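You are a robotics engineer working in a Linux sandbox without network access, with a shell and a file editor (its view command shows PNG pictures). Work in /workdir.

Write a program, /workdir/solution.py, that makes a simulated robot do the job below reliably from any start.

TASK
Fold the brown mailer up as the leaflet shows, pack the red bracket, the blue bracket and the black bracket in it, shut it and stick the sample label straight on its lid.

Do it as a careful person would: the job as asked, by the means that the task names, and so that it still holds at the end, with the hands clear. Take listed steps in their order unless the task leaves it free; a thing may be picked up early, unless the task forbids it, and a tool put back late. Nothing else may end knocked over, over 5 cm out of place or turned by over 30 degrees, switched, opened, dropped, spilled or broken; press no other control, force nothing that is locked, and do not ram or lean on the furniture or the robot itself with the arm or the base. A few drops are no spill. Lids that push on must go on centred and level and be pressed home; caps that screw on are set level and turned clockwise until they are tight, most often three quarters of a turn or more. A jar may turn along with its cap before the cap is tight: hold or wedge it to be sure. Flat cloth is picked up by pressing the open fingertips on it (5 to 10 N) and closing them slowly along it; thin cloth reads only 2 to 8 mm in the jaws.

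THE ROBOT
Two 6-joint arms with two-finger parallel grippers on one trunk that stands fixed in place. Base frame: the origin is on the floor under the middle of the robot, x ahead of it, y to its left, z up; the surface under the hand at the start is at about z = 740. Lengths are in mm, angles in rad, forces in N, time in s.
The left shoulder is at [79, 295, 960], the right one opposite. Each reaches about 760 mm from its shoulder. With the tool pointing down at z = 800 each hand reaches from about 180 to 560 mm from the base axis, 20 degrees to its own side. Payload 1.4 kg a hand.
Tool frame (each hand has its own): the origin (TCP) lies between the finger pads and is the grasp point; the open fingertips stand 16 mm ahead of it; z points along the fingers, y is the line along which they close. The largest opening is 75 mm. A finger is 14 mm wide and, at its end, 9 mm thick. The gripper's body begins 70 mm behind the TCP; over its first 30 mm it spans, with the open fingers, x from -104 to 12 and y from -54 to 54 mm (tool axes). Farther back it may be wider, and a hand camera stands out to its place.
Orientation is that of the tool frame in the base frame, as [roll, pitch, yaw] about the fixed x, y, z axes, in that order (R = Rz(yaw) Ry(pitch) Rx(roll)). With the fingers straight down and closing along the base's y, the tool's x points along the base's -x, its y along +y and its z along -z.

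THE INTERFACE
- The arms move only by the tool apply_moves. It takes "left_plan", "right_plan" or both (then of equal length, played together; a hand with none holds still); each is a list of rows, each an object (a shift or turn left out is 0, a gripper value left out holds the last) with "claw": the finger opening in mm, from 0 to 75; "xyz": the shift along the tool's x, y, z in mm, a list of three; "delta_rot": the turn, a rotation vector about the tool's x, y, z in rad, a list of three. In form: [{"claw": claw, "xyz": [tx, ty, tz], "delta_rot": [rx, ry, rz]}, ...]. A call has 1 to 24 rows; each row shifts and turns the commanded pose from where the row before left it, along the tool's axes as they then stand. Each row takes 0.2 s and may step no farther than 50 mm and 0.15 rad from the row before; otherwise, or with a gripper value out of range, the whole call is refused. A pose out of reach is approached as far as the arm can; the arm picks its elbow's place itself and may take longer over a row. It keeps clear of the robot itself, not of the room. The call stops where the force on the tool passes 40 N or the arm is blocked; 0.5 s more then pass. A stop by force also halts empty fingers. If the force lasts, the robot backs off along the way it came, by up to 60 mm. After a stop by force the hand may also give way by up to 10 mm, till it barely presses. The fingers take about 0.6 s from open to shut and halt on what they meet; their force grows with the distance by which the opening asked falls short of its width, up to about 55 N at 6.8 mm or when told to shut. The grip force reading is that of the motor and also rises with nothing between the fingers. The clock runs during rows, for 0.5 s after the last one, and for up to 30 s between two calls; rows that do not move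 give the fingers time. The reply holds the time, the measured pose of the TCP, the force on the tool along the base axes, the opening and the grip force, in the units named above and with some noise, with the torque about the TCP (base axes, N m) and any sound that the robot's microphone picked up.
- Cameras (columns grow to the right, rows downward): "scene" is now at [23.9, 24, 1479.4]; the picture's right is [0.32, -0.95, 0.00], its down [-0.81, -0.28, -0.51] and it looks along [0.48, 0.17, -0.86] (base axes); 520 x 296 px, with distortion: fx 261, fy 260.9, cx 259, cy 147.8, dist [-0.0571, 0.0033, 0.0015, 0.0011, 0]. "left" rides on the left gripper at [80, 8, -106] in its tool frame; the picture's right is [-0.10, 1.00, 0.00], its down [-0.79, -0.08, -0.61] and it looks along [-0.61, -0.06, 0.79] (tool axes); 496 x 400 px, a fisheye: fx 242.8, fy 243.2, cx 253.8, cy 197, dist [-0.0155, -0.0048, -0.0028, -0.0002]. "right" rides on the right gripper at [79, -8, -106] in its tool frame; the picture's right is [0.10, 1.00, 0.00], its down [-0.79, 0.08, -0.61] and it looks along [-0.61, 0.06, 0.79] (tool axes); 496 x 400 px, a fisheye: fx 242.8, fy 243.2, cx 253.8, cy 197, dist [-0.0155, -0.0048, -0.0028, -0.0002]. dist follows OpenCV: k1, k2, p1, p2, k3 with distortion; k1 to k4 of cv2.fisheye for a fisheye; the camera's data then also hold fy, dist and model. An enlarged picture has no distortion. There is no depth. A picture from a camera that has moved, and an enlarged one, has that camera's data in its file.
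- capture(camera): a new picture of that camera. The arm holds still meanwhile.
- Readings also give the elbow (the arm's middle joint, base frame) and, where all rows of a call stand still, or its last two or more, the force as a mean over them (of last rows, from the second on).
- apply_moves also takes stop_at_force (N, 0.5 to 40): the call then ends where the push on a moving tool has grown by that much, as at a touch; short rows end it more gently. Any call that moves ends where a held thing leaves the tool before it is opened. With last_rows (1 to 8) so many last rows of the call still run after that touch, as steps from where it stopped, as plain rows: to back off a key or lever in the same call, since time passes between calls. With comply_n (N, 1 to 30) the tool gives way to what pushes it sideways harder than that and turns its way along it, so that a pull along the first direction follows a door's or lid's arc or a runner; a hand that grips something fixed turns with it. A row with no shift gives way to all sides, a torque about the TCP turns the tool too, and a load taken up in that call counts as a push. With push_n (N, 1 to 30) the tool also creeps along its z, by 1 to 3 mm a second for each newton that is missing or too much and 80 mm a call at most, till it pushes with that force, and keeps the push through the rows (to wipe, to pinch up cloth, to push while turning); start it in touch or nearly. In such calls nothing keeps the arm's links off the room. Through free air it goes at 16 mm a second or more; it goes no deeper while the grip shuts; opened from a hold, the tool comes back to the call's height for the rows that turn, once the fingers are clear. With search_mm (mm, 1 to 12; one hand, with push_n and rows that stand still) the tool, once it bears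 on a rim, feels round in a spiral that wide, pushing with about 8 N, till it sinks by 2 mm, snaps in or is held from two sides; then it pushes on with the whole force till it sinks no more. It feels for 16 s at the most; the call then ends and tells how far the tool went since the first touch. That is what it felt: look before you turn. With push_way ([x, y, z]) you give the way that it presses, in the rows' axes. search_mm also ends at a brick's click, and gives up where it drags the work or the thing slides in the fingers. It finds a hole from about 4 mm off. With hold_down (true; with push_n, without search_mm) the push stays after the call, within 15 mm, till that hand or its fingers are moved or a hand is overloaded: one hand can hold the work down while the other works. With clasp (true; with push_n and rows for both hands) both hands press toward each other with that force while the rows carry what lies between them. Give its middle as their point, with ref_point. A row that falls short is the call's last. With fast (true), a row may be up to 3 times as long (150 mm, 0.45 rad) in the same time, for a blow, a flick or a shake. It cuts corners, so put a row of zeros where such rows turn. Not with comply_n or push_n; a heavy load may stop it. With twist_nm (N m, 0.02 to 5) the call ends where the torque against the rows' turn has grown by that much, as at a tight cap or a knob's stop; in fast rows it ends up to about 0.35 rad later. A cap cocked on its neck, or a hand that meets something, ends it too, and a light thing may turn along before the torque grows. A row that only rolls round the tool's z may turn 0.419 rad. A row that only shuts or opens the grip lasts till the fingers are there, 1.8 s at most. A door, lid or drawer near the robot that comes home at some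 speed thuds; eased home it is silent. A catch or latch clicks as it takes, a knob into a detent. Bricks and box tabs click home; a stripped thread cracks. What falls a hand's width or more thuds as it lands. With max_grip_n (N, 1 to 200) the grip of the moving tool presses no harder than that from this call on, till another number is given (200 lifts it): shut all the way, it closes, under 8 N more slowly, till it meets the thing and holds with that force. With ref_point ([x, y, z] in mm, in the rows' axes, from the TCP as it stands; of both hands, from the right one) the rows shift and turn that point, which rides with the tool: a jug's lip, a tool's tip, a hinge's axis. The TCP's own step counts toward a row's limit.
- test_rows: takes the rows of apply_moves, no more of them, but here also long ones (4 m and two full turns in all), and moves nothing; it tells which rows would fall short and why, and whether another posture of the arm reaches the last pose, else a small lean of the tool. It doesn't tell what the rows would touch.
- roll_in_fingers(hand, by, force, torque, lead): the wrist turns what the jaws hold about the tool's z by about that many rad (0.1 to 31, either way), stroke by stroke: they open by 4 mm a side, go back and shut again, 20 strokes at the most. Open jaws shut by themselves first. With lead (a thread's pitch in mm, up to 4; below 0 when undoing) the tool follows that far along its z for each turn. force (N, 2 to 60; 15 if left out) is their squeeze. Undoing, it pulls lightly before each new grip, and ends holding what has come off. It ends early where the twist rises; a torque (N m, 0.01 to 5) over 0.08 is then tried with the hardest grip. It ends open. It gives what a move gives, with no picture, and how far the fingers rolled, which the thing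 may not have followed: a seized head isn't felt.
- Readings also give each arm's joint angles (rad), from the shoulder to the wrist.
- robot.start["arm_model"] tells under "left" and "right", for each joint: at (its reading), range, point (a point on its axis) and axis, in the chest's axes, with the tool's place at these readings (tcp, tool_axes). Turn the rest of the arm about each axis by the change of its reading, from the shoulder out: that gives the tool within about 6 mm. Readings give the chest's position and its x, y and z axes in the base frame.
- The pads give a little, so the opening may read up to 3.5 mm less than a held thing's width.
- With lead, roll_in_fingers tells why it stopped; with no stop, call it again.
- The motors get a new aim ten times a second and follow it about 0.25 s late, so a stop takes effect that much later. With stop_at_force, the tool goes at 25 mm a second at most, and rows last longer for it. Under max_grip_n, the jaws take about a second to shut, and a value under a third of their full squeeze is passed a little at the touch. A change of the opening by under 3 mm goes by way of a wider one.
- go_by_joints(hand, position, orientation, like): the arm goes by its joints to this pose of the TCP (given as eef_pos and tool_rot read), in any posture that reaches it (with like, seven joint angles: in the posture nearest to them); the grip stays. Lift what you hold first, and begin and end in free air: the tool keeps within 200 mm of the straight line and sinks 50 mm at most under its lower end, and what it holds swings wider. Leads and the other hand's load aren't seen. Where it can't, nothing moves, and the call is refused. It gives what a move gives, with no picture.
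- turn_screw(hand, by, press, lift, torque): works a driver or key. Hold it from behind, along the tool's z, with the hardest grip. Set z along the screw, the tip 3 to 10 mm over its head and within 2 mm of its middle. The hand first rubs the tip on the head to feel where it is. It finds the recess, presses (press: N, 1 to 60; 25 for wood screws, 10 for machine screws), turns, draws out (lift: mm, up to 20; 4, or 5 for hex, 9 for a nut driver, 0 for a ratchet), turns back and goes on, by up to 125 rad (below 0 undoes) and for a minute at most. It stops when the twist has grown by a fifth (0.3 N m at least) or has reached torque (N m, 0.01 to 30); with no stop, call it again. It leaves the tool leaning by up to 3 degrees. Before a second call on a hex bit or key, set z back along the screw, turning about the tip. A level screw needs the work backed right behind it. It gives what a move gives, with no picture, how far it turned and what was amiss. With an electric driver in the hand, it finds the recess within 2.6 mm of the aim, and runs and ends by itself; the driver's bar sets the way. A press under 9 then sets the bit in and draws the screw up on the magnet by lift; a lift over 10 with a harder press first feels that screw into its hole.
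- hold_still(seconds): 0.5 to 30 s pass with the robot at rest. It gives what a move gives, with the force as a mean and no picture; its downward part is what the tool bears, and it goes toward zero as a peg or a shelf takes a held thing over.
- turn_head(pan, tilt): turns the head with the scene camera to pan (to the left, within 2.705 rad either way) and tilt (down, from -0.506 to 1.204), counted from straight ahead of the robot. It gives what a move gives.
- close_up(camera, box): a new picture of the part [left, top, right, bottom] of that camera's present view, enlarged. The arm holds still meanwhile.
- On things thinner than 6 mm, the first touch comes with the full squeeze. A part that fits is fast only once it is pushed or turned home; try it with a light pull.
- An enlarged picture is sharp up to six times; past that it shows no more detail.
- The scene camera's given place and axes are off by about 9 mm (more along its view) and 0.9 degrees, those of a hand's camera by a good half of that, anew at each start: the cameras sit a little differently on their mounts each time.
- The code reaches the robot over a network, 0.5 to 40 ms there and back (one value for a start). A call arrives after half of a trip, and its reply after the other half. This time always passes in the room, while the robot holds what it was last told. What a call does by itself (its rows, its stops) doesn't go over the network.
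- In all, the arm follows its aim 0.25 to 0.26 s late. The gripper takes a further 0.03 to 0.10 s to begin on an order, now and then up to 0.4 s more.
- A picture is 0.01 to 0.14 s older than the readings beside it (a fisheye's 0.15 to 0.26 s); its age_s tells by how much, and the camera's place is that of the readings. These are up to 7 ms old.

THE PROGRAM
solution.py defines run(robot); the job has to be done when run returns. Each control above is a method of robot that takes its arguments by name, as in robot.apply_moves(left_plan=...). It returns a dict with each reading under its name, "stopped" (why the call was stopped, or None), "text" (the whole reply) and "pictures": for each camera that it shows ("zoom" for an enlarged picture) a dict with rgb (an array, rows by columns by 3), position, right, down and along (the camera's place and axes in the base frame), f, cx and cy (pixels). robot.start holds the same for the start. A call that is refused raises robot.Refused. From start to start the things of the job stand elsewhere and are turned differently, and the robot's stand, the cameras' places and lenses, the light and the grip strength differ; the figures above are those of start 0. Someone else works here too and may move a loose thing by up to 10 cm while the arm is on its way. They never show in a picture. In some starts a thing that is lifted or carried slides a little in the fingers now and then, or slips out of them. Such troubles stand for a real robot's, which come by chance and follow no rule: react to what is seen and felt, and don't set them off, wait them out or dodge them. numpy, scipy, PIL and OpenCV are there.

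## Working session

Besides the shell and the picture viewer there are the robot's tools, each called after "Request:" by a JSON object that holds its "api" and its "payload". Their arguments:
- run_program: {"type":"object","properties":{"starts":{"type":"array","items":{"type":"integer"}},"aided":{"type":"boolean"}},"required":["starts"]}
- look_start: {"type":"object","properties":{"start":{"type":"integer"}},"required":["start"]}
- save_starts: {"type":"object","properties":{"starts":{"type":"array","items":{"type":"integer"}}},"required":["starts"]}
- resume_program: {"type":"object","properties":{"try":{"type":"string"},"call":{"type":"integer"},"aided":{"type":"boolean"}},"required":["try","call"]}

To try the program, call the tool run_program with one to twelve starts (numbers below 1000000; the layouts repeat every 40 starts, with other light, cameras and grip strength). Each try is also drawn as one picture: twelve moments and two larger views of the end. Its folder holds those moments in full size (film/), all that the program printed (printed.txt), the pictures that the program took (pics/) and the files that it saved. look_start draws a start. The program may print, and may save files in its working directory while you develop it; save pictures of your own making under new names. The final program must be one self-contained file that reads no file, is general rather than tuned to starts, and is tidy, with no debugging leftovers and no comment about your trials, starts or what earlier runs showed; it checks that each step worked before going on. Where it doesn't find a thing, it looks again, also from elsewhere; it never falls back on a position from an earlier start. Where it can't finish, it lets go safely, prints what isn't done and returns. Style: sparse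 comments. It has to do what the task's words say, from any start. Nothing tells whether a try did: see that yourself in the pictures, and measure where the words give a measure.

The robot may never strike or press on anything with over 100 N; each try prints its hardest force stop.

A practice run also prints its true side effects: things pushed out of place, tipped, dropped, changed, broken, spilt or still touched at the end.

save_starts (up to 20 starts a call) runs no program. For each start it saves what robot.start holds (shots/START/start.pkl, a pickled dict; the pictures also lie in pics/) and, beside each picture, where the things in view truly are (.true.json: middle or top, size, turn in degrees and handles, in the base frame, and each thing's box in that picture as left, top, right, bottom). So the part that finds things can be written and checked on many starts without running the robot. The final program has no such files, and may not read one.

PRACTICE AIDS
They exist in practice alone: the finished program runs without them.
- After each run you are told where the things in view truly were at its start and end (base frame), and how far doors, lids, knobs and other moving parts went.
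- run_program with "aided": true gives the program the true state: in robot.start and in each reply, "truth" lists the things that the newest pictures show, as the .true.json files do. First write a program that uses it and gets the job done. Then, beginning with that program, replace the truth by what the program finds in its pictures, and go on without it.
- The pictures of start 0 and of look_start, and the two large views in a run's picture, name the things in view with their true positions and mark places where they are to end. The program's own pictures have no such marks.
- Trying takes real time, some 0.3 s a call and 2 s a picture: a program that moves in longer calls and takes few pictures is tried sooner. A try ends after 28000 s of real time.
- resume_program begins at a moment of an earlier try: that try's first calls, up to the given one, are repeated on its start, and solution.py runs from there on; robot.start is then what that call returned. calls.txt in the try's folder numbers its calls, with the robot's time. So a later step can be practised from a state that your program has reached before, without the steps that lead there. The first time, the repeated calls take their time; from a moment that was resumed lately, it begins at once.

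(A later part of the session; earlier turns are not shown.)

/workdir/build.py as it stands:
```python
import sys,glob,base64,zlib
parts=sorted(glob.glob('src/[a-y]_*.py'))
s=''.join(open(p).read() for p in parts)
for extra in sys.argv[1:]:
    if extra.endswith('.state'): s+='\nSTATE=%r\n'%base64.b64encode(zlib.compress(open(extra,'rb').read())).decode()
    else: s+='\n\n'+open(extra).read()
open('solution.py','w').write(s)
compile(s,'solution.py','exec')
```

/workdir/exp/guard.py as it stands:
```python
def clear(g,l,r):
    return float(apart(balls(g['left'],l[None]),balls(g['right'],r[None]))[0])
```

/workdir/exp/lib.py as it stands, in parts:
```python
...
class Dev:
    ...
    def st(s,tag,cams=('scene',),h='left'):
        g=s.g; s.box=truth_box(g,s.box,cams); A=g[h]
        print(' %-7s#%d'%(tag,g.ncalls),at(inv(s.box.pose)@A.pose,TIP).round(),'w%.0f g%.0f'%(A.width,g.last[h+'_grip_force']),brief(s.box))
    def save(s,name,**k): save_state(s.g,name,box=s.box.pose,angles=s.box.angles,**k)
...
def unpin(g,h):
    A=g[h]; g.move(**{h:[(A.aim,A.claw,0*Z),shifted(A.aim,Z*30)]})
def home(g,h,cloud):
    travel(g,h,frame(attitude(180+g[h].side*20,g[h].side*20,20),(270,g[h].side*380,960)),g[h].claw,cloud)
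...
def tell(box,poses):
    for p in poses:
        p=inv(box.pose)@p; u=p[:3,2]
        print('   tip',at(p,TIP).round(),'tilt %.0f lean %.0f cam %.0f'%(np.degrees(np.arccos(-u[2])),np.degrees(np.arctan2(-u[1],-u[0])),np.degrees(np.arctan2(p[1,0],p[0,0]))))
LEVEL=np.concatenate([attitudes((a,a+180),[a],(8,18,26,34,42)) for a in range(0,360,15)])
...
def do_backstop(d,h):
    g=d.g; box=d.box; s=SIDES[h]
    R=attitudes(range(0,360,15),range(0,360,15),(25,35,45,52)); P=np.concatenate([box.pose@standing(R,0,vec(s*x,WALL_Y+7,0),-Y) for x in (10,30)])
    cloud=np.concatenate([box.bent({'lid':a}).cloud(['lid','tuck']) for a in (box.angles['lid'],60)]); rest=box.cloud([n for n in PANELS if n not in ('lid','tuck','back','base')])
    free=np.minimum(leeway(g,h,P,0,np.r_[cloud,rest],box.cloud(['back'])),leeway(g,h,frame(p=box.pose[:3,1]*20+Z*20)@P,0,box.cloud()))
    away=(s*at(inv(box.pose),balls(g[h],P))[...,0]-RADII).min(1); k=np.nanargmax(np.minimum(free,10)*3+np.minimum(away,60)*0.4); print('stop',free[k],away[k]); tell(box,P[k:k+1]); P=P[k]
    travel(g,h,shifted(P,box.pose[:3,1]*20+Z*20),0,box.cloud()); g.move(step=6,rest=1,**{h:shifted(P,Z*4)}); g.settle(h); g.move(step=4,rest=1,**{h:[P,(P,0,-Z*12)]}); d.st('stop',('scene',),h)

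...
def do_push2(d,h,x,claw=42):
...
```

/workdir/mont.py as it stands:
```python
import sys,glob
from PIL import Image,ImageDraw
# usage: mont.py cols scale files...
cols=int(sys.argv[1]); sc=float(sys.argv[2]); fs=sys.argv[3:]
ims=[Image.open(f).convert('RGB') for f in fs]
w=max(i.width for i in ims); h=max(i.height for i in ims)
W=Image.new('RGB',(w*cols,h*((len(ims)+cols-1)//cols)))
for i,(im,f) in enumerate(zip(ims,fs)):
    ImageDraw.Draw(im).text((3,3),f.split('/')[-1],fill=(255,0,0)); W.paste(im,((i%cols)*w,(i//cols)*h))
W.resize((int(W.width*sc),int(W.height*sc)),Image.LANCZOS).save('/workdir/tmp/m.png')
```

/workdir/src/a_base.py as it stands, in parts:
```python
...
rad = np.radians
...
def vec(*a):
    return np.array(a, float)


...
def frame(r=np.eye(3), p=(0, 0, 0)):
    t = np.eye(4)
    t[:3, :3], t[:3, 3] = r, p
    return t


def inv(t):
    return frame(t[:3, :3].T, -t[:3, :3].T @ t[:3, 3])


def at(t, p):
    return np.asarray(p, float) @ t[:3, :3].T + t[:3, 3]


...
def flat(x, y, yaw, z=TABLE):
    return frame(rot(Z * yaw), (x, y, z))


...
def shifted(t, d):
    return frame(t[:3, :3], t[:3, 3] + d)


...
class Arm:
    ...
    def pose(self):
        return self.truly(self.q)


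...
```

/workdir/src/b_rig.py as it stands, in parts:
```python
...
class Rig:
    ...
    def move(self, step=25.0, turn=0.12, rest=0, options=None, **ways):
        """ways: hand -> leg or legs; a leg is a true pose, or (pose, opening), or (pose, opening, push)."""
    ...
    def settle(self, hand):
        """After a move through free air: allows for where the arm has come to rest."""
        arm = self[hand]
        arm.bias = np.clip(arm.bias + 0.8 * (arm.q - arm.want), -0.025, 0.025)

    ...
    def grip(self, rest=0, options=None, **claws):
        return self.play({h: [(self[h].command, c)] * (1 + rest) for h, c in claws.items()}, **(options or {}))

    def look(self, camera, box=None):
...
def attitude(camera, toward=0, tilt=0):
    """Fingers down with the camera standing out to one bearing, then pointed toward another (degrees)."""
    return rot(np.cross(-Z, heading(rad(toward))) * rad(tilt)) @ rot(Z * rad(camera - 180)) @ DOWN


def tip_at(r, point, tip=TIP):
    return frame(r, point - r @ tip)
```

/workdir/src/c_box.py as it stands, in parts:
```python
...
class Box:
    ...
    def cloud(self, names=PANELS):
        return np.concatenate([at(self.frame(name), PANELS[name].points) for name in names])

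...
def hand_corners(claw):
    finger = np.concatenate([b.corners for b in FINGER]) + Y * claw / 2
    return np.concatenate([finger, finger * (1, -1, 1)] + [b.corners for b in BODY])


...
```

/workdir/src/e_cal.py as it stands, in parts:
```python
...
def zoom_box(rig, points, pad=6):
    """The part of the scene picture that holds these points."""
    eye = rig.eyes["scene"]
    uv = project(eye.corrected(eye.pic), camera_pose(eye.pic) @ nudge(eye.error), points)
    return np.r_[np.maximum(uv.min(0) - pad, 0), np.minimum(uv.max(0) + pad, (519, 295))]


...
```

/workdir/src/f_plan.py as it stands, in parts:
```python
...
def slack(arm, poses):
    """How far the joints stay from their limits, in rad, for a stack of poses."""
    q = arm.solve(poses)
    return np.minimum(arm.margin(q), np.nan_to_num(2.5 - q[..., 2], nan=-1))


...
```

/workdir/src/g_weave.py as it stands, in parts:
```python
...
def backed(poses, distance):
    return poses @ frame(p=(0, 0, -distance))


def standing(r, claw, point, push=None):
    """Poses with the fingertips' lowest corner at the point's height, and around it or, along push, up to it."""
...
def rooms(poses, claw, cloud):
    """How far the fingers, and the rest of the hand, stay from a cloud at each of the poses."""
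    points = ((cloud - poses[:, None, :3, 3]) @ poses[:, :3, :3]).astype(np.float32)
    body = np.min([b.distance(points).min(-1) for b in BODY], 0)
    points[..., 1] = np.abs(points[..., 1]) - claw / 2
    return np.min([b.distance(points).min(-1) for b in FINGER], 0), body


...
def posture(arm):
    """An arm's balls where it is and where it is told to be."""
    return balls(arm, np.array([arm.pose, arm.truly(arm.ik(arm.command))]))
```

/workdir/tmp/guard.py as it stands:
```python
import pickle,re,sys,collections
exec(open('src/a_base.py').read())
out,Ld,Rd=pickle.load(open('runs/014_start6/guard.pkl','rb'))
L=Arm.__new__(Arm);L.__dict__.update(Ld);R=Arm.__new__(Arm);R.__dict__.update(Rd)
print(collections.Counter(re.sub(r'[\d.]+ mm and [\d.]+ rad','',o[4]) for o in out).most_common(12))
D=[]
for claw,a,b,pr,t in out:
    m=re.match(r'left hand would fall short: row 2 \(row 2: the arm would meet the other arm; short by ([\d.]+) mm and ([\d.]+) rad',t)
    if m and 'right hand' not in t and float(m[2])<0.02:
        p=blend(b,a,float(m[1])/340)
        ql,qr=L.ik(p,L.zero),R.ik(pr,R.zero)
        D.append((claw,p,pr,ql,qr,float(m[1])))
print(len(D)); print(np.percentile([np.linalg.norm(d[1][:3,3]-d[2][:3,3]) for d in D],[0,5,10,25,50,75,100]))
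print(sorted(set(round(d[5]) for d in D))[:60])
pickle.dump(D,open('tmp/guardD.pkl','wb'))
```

View /workdir/tmp/m.png

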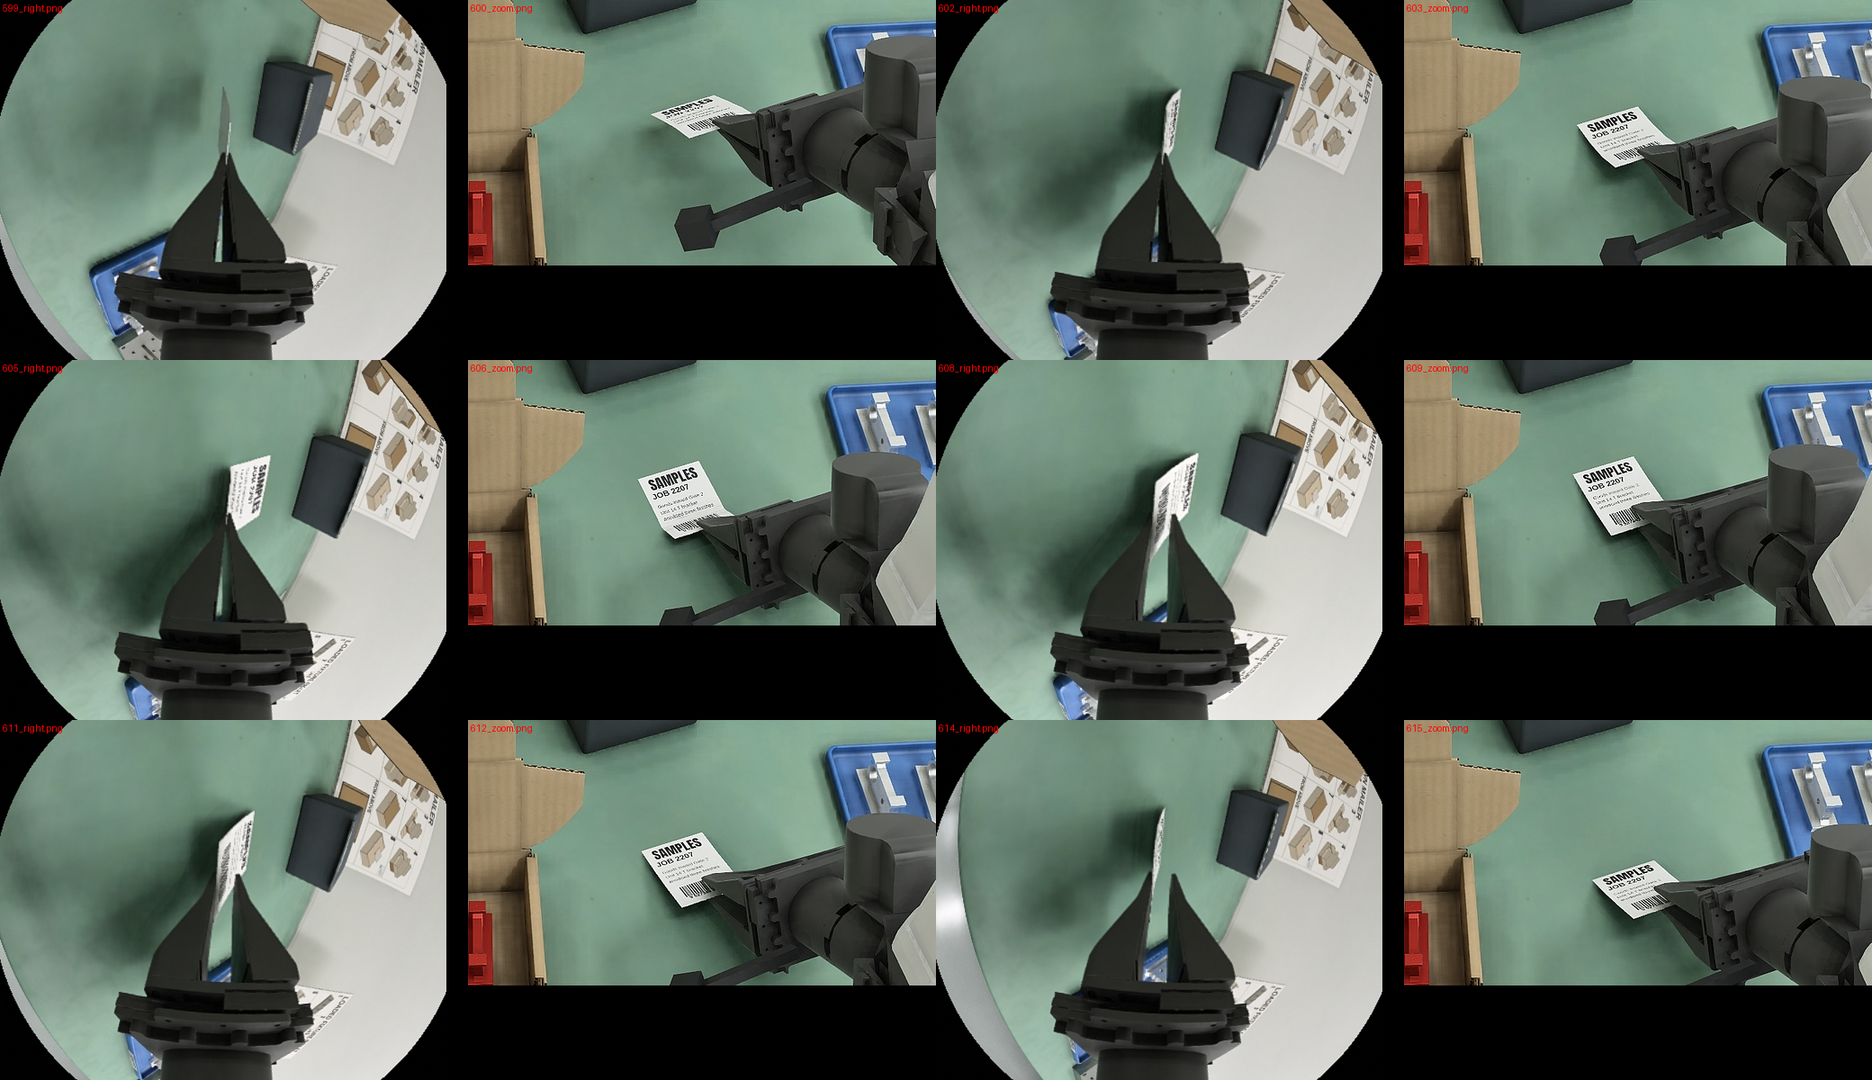

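View /workdir/tmp/lay0.png

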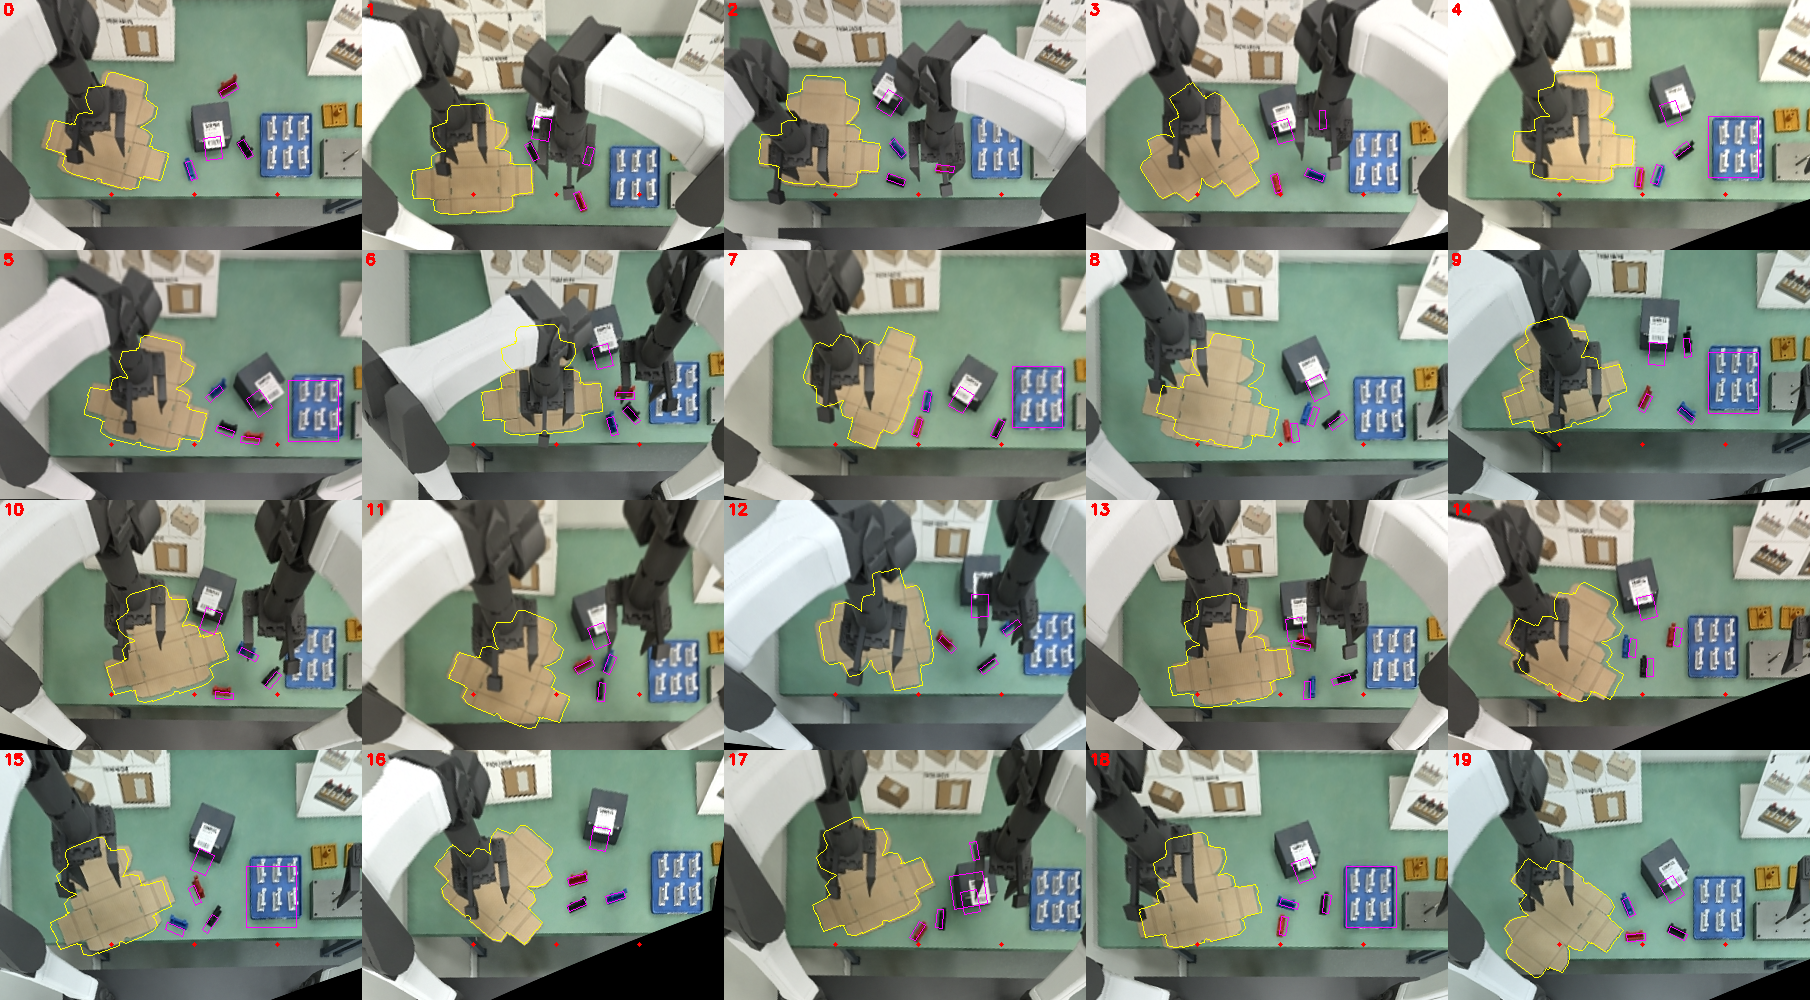

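```bash
cd /workdir; cat > exp/e59.py <<'E'
FL=flat(616,-164,rad(-74),815)
def solid(F,xs,ys,zs,step=12):
    p=np.array([(x,y,z) for x in np.linspace(*xs,int(np.ptp(xs)/step)+2) for y in np.linspace(*ys,int(np.ptp(ys)/step)+2) for z in zs]); return at(F,p)
CL=np.r_[solid(FL,(-60,60),(-16,102),(0,)),solid(FL,(-30,30),(-40,-16),(0,12)),solid(FL,(-60,60),(-16,-15),(-20,-40,-60))]
_lee=leeway; _trav=travel; USE=[True]
def leeway(g,h,P,claw,cloud,touched=None,mate=None): return _lee(g,h,P,claw,np.r_[cloud,CL] if USE[0] else cloud,touched,mate)
def travel(g,h,P,claw,cloud): return _trav(g,h,P,claw,np.r_[cloud,CL])
def lab(g,tag,L,top=60):
    g.look('scene',zoom_box(g,at(L,np.array([[x,y,z] for x in(-70,70) for y in(-80,60) for z in (0,top)]))))
    print(tag,g.ncalls,g['right'].width,[ (t['centre'],t['yaw'],t['tilt'],t['size']) for t in g.truth if 'sample' in t['name']])
def run(robot):
    d=Dev(robot); g=d.g; box=d.box; y=box.pose[:3,1]
    do_backstop(d,'right'); P=g['right'].aim
    g.move(step=4,rest=1,right=[(P,0,0*Z),shifted(P,Z*3),shifted(P,Z*3-y*12),shifted(P,-y*12),(shifted(P,-y*12),0,-12*Z)]); d.st('stop',('scene',),'right')
    do_push2(d,"left",25); d.st('off',('left','scene')); home(g,'left',d.box.cloud())
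    unpin(g,'right'); g.move(right=shifted(g['right'].aim,Z*60)); home(g,'right',d.box.cloud()); d.st('home'); d.save('shut')
    A=g['right']; L=FL
    P=np.array([L@tip_at(attitude(90+c,90,65),vec(0,-26,0)) for c in (90,270)]); k=np.argmax(slack(A,P)); P=P[k]; G=inv(L)@P
    travel(g,'right',backed(P,50),30,d.box.cloud()); g.move(step=8,rest=1,right=P); g.settle('right'); g.move(rest=1,right=P)
    g.grip(rest=2,right=0); g.move(step=5,rest=1,right=[shifted(P,Z*15-L[:3,1]*10),shifted(P,Z*70-L[:3,1]*40)]); lab(g,'away',L); d.save('label')
    T=d.box.pose@flat(20,0,0,61); Q=np.array([T@tip_at(attitude(90+c,90,t),vec(0,-26,10)) for t in (45,55,65) for c in (90,270)]); print(slack(A,Q))
E
python3 build.py exp/dev.py runs/100_start6/flaps.state exp/guard.py exp/lib.py exp/e59.py
```

```text
(no output)
```

Request:
{"api": "resume_program", "payload": {"try": "100_start6", "call": 626, "aided": true}}

```text
start 6: the program ran to its end; ended at 1014 s after 47 calls; force stops 0; side effects: sample label is still touched; picture: runs/112_start6/film.png
truly, at the start (base frame, mm): brown mailer middle [451.0, 53.0, 741.0], turned -86.0 degrees; red bracket middle [473.0, -246.0, 758.0], turned -1.0 degrees; brown mailer inside top [455.0, 53.0, 743.0], turned -86.0 degrees; blue bracket middle [364.0, -201.0, 758.0], turned 106.0 degrees; black bracket middle [401.0, -269.0, 758.0], turned -48.0 degrees; sample label middle [614.0, -165.0, 815.0], turned -74.0 degrees; brown mailer front wall middle [367.0, 46.0, 741.0], turned to 0.0 degrees (shut 90.0, open 0.0); brown mailer right front ear middle [376.0, -68.0, 741.0], turned to -0.0 degrees (shut 90.0, open 0.0); brown mailer right inner wall middle [466.0, -134.0, 741.0], turned to 0.0 degrees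 (shut 90.0, open 0.0); brown mailer left front ear middle [359.0, 161.0, 741.0], turned to -0.0 degrees (shut 90.0, open 0.0); pallet bracket middle [420.0, -373.0, 762.0], turned -93.0 degrees; brown mailer right wall top middle [463.0, -102.0, 741.0], turned to 0.0 degrees (shut 90.0, open 0.0); brown mailer right outer wall middle [461.0, -70.0, 741.0], turned to -0.0 degrees (shut 90.0, open 0.0); pallet bracket middle [420.0, -427.0, 762.0], turned -90.0 degrees; brown mailer left outer wall middle [442.0, 175.0, 741.0], turned to -0.0 degrees (shut 90.0, open 0.0); pallet bracket middle [520.0, -373.0, 762.0], turned -88.0 degrees
truly, at the end (base frame, mm): brown mailer middle [383.0, -37.0, 741.0], turned -106.0 degrees; sample label middle [571.0, -175.0, 870.0], turned -75.0 degrees; label feeder middle [656.0, -153.0, 777.0], turned -74.0 degrees; brown mailer back wall middle [440.0, -53.0, 771.0], turned to 84.1 degrees (shut 90.0, open 0.0); brown mailer right wall top middle [358.0, -124.0, 800.0], turned to 78.5 degrees (shut 90.0, open 0.0); brown mailer right inner wall middle [359.0, -120.0, 772.0], turned to 100.6 degrees (shut 90.0, open 0.0); brown mailer lid middle [390.0, -39.0, 797.0], turned to 98.3 degrees (shut 90.0, open 0.0); pallet bracket middle [520.0, -373.0, 762.0], turned -88.0 degrees; pallet bracket middle [420.0, -373.0, 762.0], turned -93.0 degrees; pallet bracket middle [520.0, -427.0, 762.0], turned -92.0 degrees; brown mailer left lid wing middle [411.0, 35.0, 776.0], turned to 103.2 degrees (shut 90.0, open 0.0); brown mailer left wall top middle [407.0, 50.0, 800.0], turned to 80.1 degrees (shut 90.0, open 0.0); brown mailer tuck flap middle [334.0, -23.0, 769.0], turned to 80.2 degrees (shut 90.0, open 0.0); shallow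 bracket tray middle [470.0, -427.0, 747.0], turned -90.0 degrees; brown mailer left inner wall middle [406.0, 46.0, 772.0], turned to 99.0 degrees (shut 90.0, open 0.0); brown mailer front wall middle [325.0, -21.0, 770.0], turned to 83.2 degrees (shut 90.0, open 0.0)
truly, parts that move: brown mailer front wall turns from 90 (shut) to 0 (open) degrees: 0 at the start, 0 to 84 on the way, 83.2 at the end; brown mailer right front ear turns from 90 (shut) to 0 (open) degrees: -0 at the start, -0 to -0 on the way, -0 at the end; brown mailer right inner wall turns from 90 (shut) to 0 (open) degrees: 0 at the start, 0 to 100.7 on the way, 100.6 at the end; brown mailer left front ear turns from 90 (shut) to 0 (open) degrees: -0 at the start, -0 to 89.4 on the way, 89.4 at the end; brown mailer right wall top turns from 90 (shut) to 0 (open) degrees: 0 at the start, 0 to 78.5 on the way, 78.5 at the end; brown mailer right outer wall turns from 90 (shut) to 0 (open) degrees: -0 at the start, -0 to 89.6 on the way, 89.6 at the end; brown mailer left outer wall turns from 90 (shut) to 0 (open) degrees: -0 at the start, -0 to 89.5 on the way, 89.5 at the end; brown mailer right lid wing turns from 90 (shut) to 0 (open) degrees: 1.2 at the start, -4.8 to 172 on the way, 103.2 at the end
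stop -2.1295080184936523 81.49893445101071
   tip [30. 71.  7.] tilt 52 lean -0 cam -90
 stop   #631 [33. 71.  4.] w0 g37 (391 -38 -98 t0) lid=22 tuck=53 lw=104 rw=103
 stop   #633 [29. 68.  3.] w0 g36 (386 -37 -101 t0) lid=22 tuck=53 lw=104 rw=103
push (42, 0, 0, 180) 35.5078882784137
 push   #637 [-26.  18. 196.] w42 g0 (386 -37 -101 t0) lid=22 tuck=59 lw=103 rw=103
 push   #639 [-26. -15. 163.] w42 g0 (386 -37 -101 t0) lid=41 tuck=67 lw=103 rw=103
 push   #641 [-26. -26. 135.] w42 g0 (386 -37 -101 t0) lid=52 tuck=80 lw=103 rw=103
 push   #643 [-29. -29. 116.] w42 g0 (388 -38 -103 t0) lid=60 tuck=86 lw=103 rw=103
 push   #645 [-28. -34. 101.] w42 g0 (390 -39 -105 t0) lid=68 tuck=87 lw=103 rw=103
 push   #647 [-27. -37.  94.] w42 g0 (391 -39 -106 t0) lid=71 tuck=87 lw=103 rw=103
 c32    #649 [-25. -47.  74.] w32 g0 (389 -38 -105 t0) lid=81 tuck=89 lw=103 rw=103
 c22    #651 [-25. -48.  71.] w22 g0 (387 -37 -105 t0) lid=85 tuck=88 lw=103 rw=103
 c12    #653 [-24. -51.  68.] w17 g0 (387 -37 -105 t1) lid=90 tuck=86 lw=103 rw=103
 up     #656 [-23. -54.  99.] w12 g0 (387 -37 -105 t0) lid=90 tuck=86 lw=103 rw=103
 press  #658 [-23. -33.  59.] w0 g42 (387 -37 -104 t0) lid=98 tuck=80 lw=103 rw=103
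 off    #662 [-25. -32. 121.] w0 g42 (387 -37 -105 t0) lid=98 tuck=80 lw=103 rw=103
 home   #667 [-373. -220.  205.] w0 g42 (385 -36 -106 t0) lid=98 tuck=80 lw=103 rw=103
STATE shut call 667
away 673 0.1 [([571.0, -175.0, 870.0], -75.0, 31, [60.0, 80.0, 0.0])]
STATE label call 673
[-0.75  0.56 -0.78  0.52 -0.79  0.37]
```

```bash
cd /workdir; cat runs/112_start6/printed.txt | tail -30
```

```text
stop -2.1295080184936523 81.49893445101071
   tip [30. 71.  7.] tilt 52 lean -0 cam -90
 stop   #631 [33. 71.  4.] w0 g37 (391 -38 -98 t0) lid=22 tuck=53 lw=104 rw=103
 stop   #633 [29. 68.  3.] w0 g36 (386 -37 -101 t0) lid=22 tuck=53 lw=104 rw=103
push (42, 0, 0, 180) 35.5078882784137
 push   #637 [-26.  18. 196.] w42 g0 (386 -37 -101 t0) lid=22 tuck=59 lw=103 rw=103
 push   #639 [-26. -15. 163.] w42 g0 (386 -37 -101 t0) lid=41 tuck=67 lw=103 rw=103
 push   #641 [-26. -26. 135.] w42 g0 (386 -37 -101 t0) lid=52 tuck=80 lw=103 rw=103
 push   #643 [-29. -29. 116.] w42 g0 (388 -38 -103 t0) lid=60 tuck=86 lw=103 rw=103
 push   #645 [-28. -34. 101.] w42 g0 (390 -39 -105 t0) lid=68 tuck=87 lw=103 rw=103
 push   #647 [-27. -37.  94.] w42 g0 (391 -39 -106 t0) lid=71 tuck=87 lw=103 rw=103
 c32    #649 [-25. -47.  74.] w32 g0 (389 -38 -105 t0) lid=81 tuck=89 lw=103 rw=103
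 c22    #651 [-25. -48.  71.] w22 g0 (387 -37 -105 t0) lid=85 tuck=88 lw=103 rw=103
 c12    #653 [-24. -51.  68.] w17 g0 (387 -37 -105 t1) lid=90 tuck=86 lw=103 rw=103
 up     #656 [-23. -54.  99.] w12 g0 (387 -37 -105 t0) lid=90 tuck=86 lw=103 rw=103
 press  #658 [-23. -33.  59.] w0 g42 (387 -37 -104 t0) lid=98 tuck=80 lw=103 rw=103
 off    #662 [-25. -32. 121.] w0 g42 (387 -37 -105 t0) lid=98 tuck=80 lw=103 rw=103
 home   #667 [-373. -220.  205.] w0 g42 (385 -36 -106 t0) lid=98 tuck=80 lw=103 rw=103
STATE shut call 667
away 673 0.1 [([571.0, -175.0, 870.0], -75.0, 31, [60.0, 80.0, 0.0])]
STATE label call 673
[-0.75  0.56 -0.78  0.52 -0.79  0.37]
```

```bash
cd /workdir; sed -n '1,10p' exp/e59.py > exp/e60.py; cat >> exp/e60.py <<'E'
def run(robot):
    d=Dev(robot); g=d.g; box=d.box; A=g['right']
    T=box.pose@flat(20,0,0,59); R=attitude(0,90,55); Q=T@tip_at(R,vec(0,-26,8))
    travel(g,'right',shifted(Q,Z*70),0,box.cloud()); lab(g,'above',T); g.move(step=5,rest=2,right=shifted(Q,Z*1)); lab(g,'down',T)
    P=T@standing(LEVEL,0,vec(0,24,0)); free=np.minimum(leeway(g,'left',P,0,box.cloud(['front']),None,posture(A)),leeway(g,'left',frame(p=Z*30)@P,0,box.cloud(['front']),None,posture(A)))
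    other_=at(A.pose,hand_corners(0)); free=np.minimum(free,rooms(P,0,other_)[0]); k=np.argmax(np.minimum(free,15)+P[:,2,2]*-5); P=P[k]; print(free[k]); tell(box,[P])
    travel(g,'left',shifted(P,Z*30),0,box.cloud()); g.move(step=5,rest=3,left=[P,(P,0,-Z*6)]); lab(g,'pinned',T); d.save('pinned')
    g.move(step=3,rest=2,right=(shifted(Q,Z*1+T[:3,:3]@R[:,1]*np.sign(R[2,1])*6),14)); lab(g,'open',T)
    g.move(step=4,rest=2,right=shifted(A.aim,-T[:3,1]*12)); lab(g,'back',T); g.look('right')
    g.move(step=4,rest=2,right=shifted(A.aim,-T[:3,1]*25)); lab(g,'back2',T); g.look('right')
    g.move(step=20,right=backed(A.aim,60)); home(g,'right',box.cloud())
    g.move(step=5,rest=1,left=[(P,0,0*Z),shifted(P,Z*40)]); lab(g,'free',T); g.look('left'); d.save('laid')
    for y in (0,-18,-36,-54):
        S=shifted(P,T[:3,1]*y); g.move(step=8,rest=2,left=[shifted(S,Z*18),S,(S,0,-Z*5)]); g.move(step=8,left=[(S,0,0*Z),shifted(S,Z*18)])
    g.move(left=shifted(S,Z*70)); g.look('left'); home(g,'left',box.cloud()); lab(g,'done',T); d.st('end')
E
python3 build.py exp/dev.py runs/112_start6/label.state exp/guard.py exp/lib.py exp/e60.py
```

```text
(no output)
```

Request:
{"api": "resume_program", "payload": {"try": "112_start6", "call": 673, "aided": true}}

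```text
start 6: the program ran to its end; ended at 1067 s after 34 calls; force stops 0; side effects: sample label is still touched; picture: runs/113_start6/film.png
truly, at the start (base frame, mm): brown mailer middle [451.0, 53.0, 741.0], turned -86.0 degrees; red bracket middle [473.0, -246.0, 758.0], turned -1.0 degrees; brown mailer inside top [455.0, 53.0, 743.0], turned -86.0 degrees; blue bracket middle [364.0, -201.0, 758.0], turned 106.0 degrees; black bracket middle [401.0, -269.0, 758.0], turned -48.0 degrees; sample label middle [614.0, -165.0, 815.0], turned -74.0 degrees; brown mailer front wall middle [367.0, 46.0, 741.0], turned to 0.0 degrees (shut 90.0, open 0.0); brown mailer right front ear middle [376.0, -68.0, 741.0], turned to -0.0 degrees (shut 90.0, open 0.0); brown mailer right inner wall middle [466.0, -134.0, 741.0], turned to 0.0 degrees (shut 90.0, open 0.0); brown mailer left front ear middle [359.0, 161.0, 741.0], turned to -0.0 degrees (shut 90.0, open 0.0); pallet bracket middle [420.0, -373.0, 762.0], turned -93.0 degrees; brown mailer right wall top middle [463.0, -102.0, 741.0], turned to 0.0 degrees (shut 90.0, open 0.0); brown mailer right outer wall middle [461.0, -70.0, 741.0], turned to -0.0 degrees (shut 90.0, open 0.0); pallet bracket middle [420.0, -427.0, 762.0], turned -90.0 degrees; brown mailer left outer wall middle [442.0, 175.0, 741.0], turned to -0.0 degrees (shut 90.0, open 0.0); pallet bracket middle [520.0, -373.0, 762.0], turned -88.0 degrees
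truly, at the end (base frame, mm): brown mailer middle [382.0, -37.0, 741.0], turned -106.0 degrees; sample label middle [271.0, 407.0, 938.0], turned 26.0 degrees; brown mailer front wall middle [324.0, -21.0, 770.0], turned to 83.3 degrees (shut 90.0, open 0.0); brown mailer tuck flap middle [334.0, -24.0, 769.0], turned to 80.1 degrees (shut 90.0, open 0.0); brown mailer lid middle [389.0, -39.0, 797.0], turned to 98.3 degrees (shut 90.0, open 0.0); brown mailer left front ear middle [373.0, 59.0, 772.0], turned to 89.4 degrees (shut 90.0, open 0.0); brown mailer left wall top middle [407.0, 50.0, 800.0], turned to 80.1 degrees (shut 90.0, open 0.0); brown mailer right front ear middle [324.0, -114.0, 772.0], turned to 89.4 degrees (shut 90.0, open 0.0); brown mailer right wall top middle [357.0, -124.0, 800.0], turned to 78.6 degrees (shut 90.0, open 0.0); brown mailer left lid wing middle [410.0, 35.0, 776.0], turned to 103.1 degrees (shut 90.0, open 0.0); brown mailer left inner wall middle [405.0, 46.0, 772.0], turned to 99.0 degrees (shut 90.0, open 0.0); brown mailer right lid wing middle [368.0, -114.0, 776.0], turned to 103.2 degrees (shut 90.0, open 0.0); brown mailer left outer wall middle [407.0, 53.0, 771.0], turned to 89.5 degrees (shut 90.0, open 0.0); brown mailer right inner wall middle [358.0, -120.0, 772.0], turned to 100.6 degrees (shut 90.0, open 0.0); brown mailer right outer wall middle [357.0, -127.0, 771.0], turned to 89.6 degrees (shut 90.0, open 0.0); brown mailer left back ear middle [440.0, 40.0, 772.0], turned to 89.4 degrees (shut 90.0, open 0.0)
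truly, parts that move: brown mailer front wall turns from 90 (shut) to 0 (open) degrees: 0 at the start, 0 to 83.9 on the way, 83.3 at the end; brown mailer right front ear turns from 90 (shut) to 0 (open) degrees: -0 at the start, -0 to 89.5 on the way, 89.4 at the end; brown mailer right inner wall turns from 90 (shut) to 0 (open) degrees: 0 at the start, 0 to 100.6 on the way, 100.6 at the end; brown mailer left front ear turns from 90 (shut) to 0 (open) degrees: -0 at the start, -0 to 89.4 on the way, 89.4 at the end; brown mailer right wall top turns from 90 (shut) to 0 (open) degrees: 0 at the start, 0 to 78.6 on the way, 78.6 at the end; brown mailer right outer wall turns from 90 (shut) to 0 (open) degrees: -0 at the start, -0 to 89.6 on the way, 89.6 at the end; brown mailer left outer wall turns from 90 (shut) to 0 (open) degrees: -0 at the start, -0 to 89.5 on the way, 89.5 at the end; brown mailer right lid wing turns from 90 (shut) to 0 (open) degrees: 103.5 at the start, 103.2 to 103.5 on the way, 103.2 at the end
above 676 0.0 [([372.0, -56.0, 859.0], 75.0, 140, [60.0, 80.0, 0.0])]
down 678 0.0 [([378.0, -57.0, 807.0], 75.0, 178, [60.0, 80.0, 0.0])]
18.101272399435953
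   tip [20. 24. 60.] tilt 8 lean 180 cam 0
pinned 681 0.0 [([378.0, -57.0, 807.0], 75.0, 178, [60.0, 80.0, 0.0])]
STATE pinned call 681
open 683 14.2 [([381.0, -58.0, 813.0], 75.0, 167, [60.0, 80.0, 0.0])]
back 685 14.2 [([376.0, -56.0, 805.0], 75.0, 171, [60.0, 80.0, 0.0])]
back2 688 14.2 [([375.0, -56.0, 798.0], 75.0, 178, [60.0, 80.0, 0.0])]
  [691] right hand out of reach, approached as far as the arm can: row 3 (row 3: the arm would meet the other arm; short by 20.0 mm and 0.017 rad)
free 693 14.2 [([377.0, -55.0, 828.0], 77.0, 150, [60.0, 80.0, 0.0])]
STATE laid call 694
done 706 14.2 [([271.0, 407.0, 938.0], 26.0, 126, [60.0, 80.0, 0.0])]
 end    #707 [-373. -218.  207.] w0 g42 (384 -36 -106 t0) lid=98 tuck=80 lw=103 rw=103
```

```bash
cd /workdir; python3 mont.py 4 0.9 $(ls runs/113_start6/pics/*.png | tail -13 | head -12)
```

```text
(no output)
```

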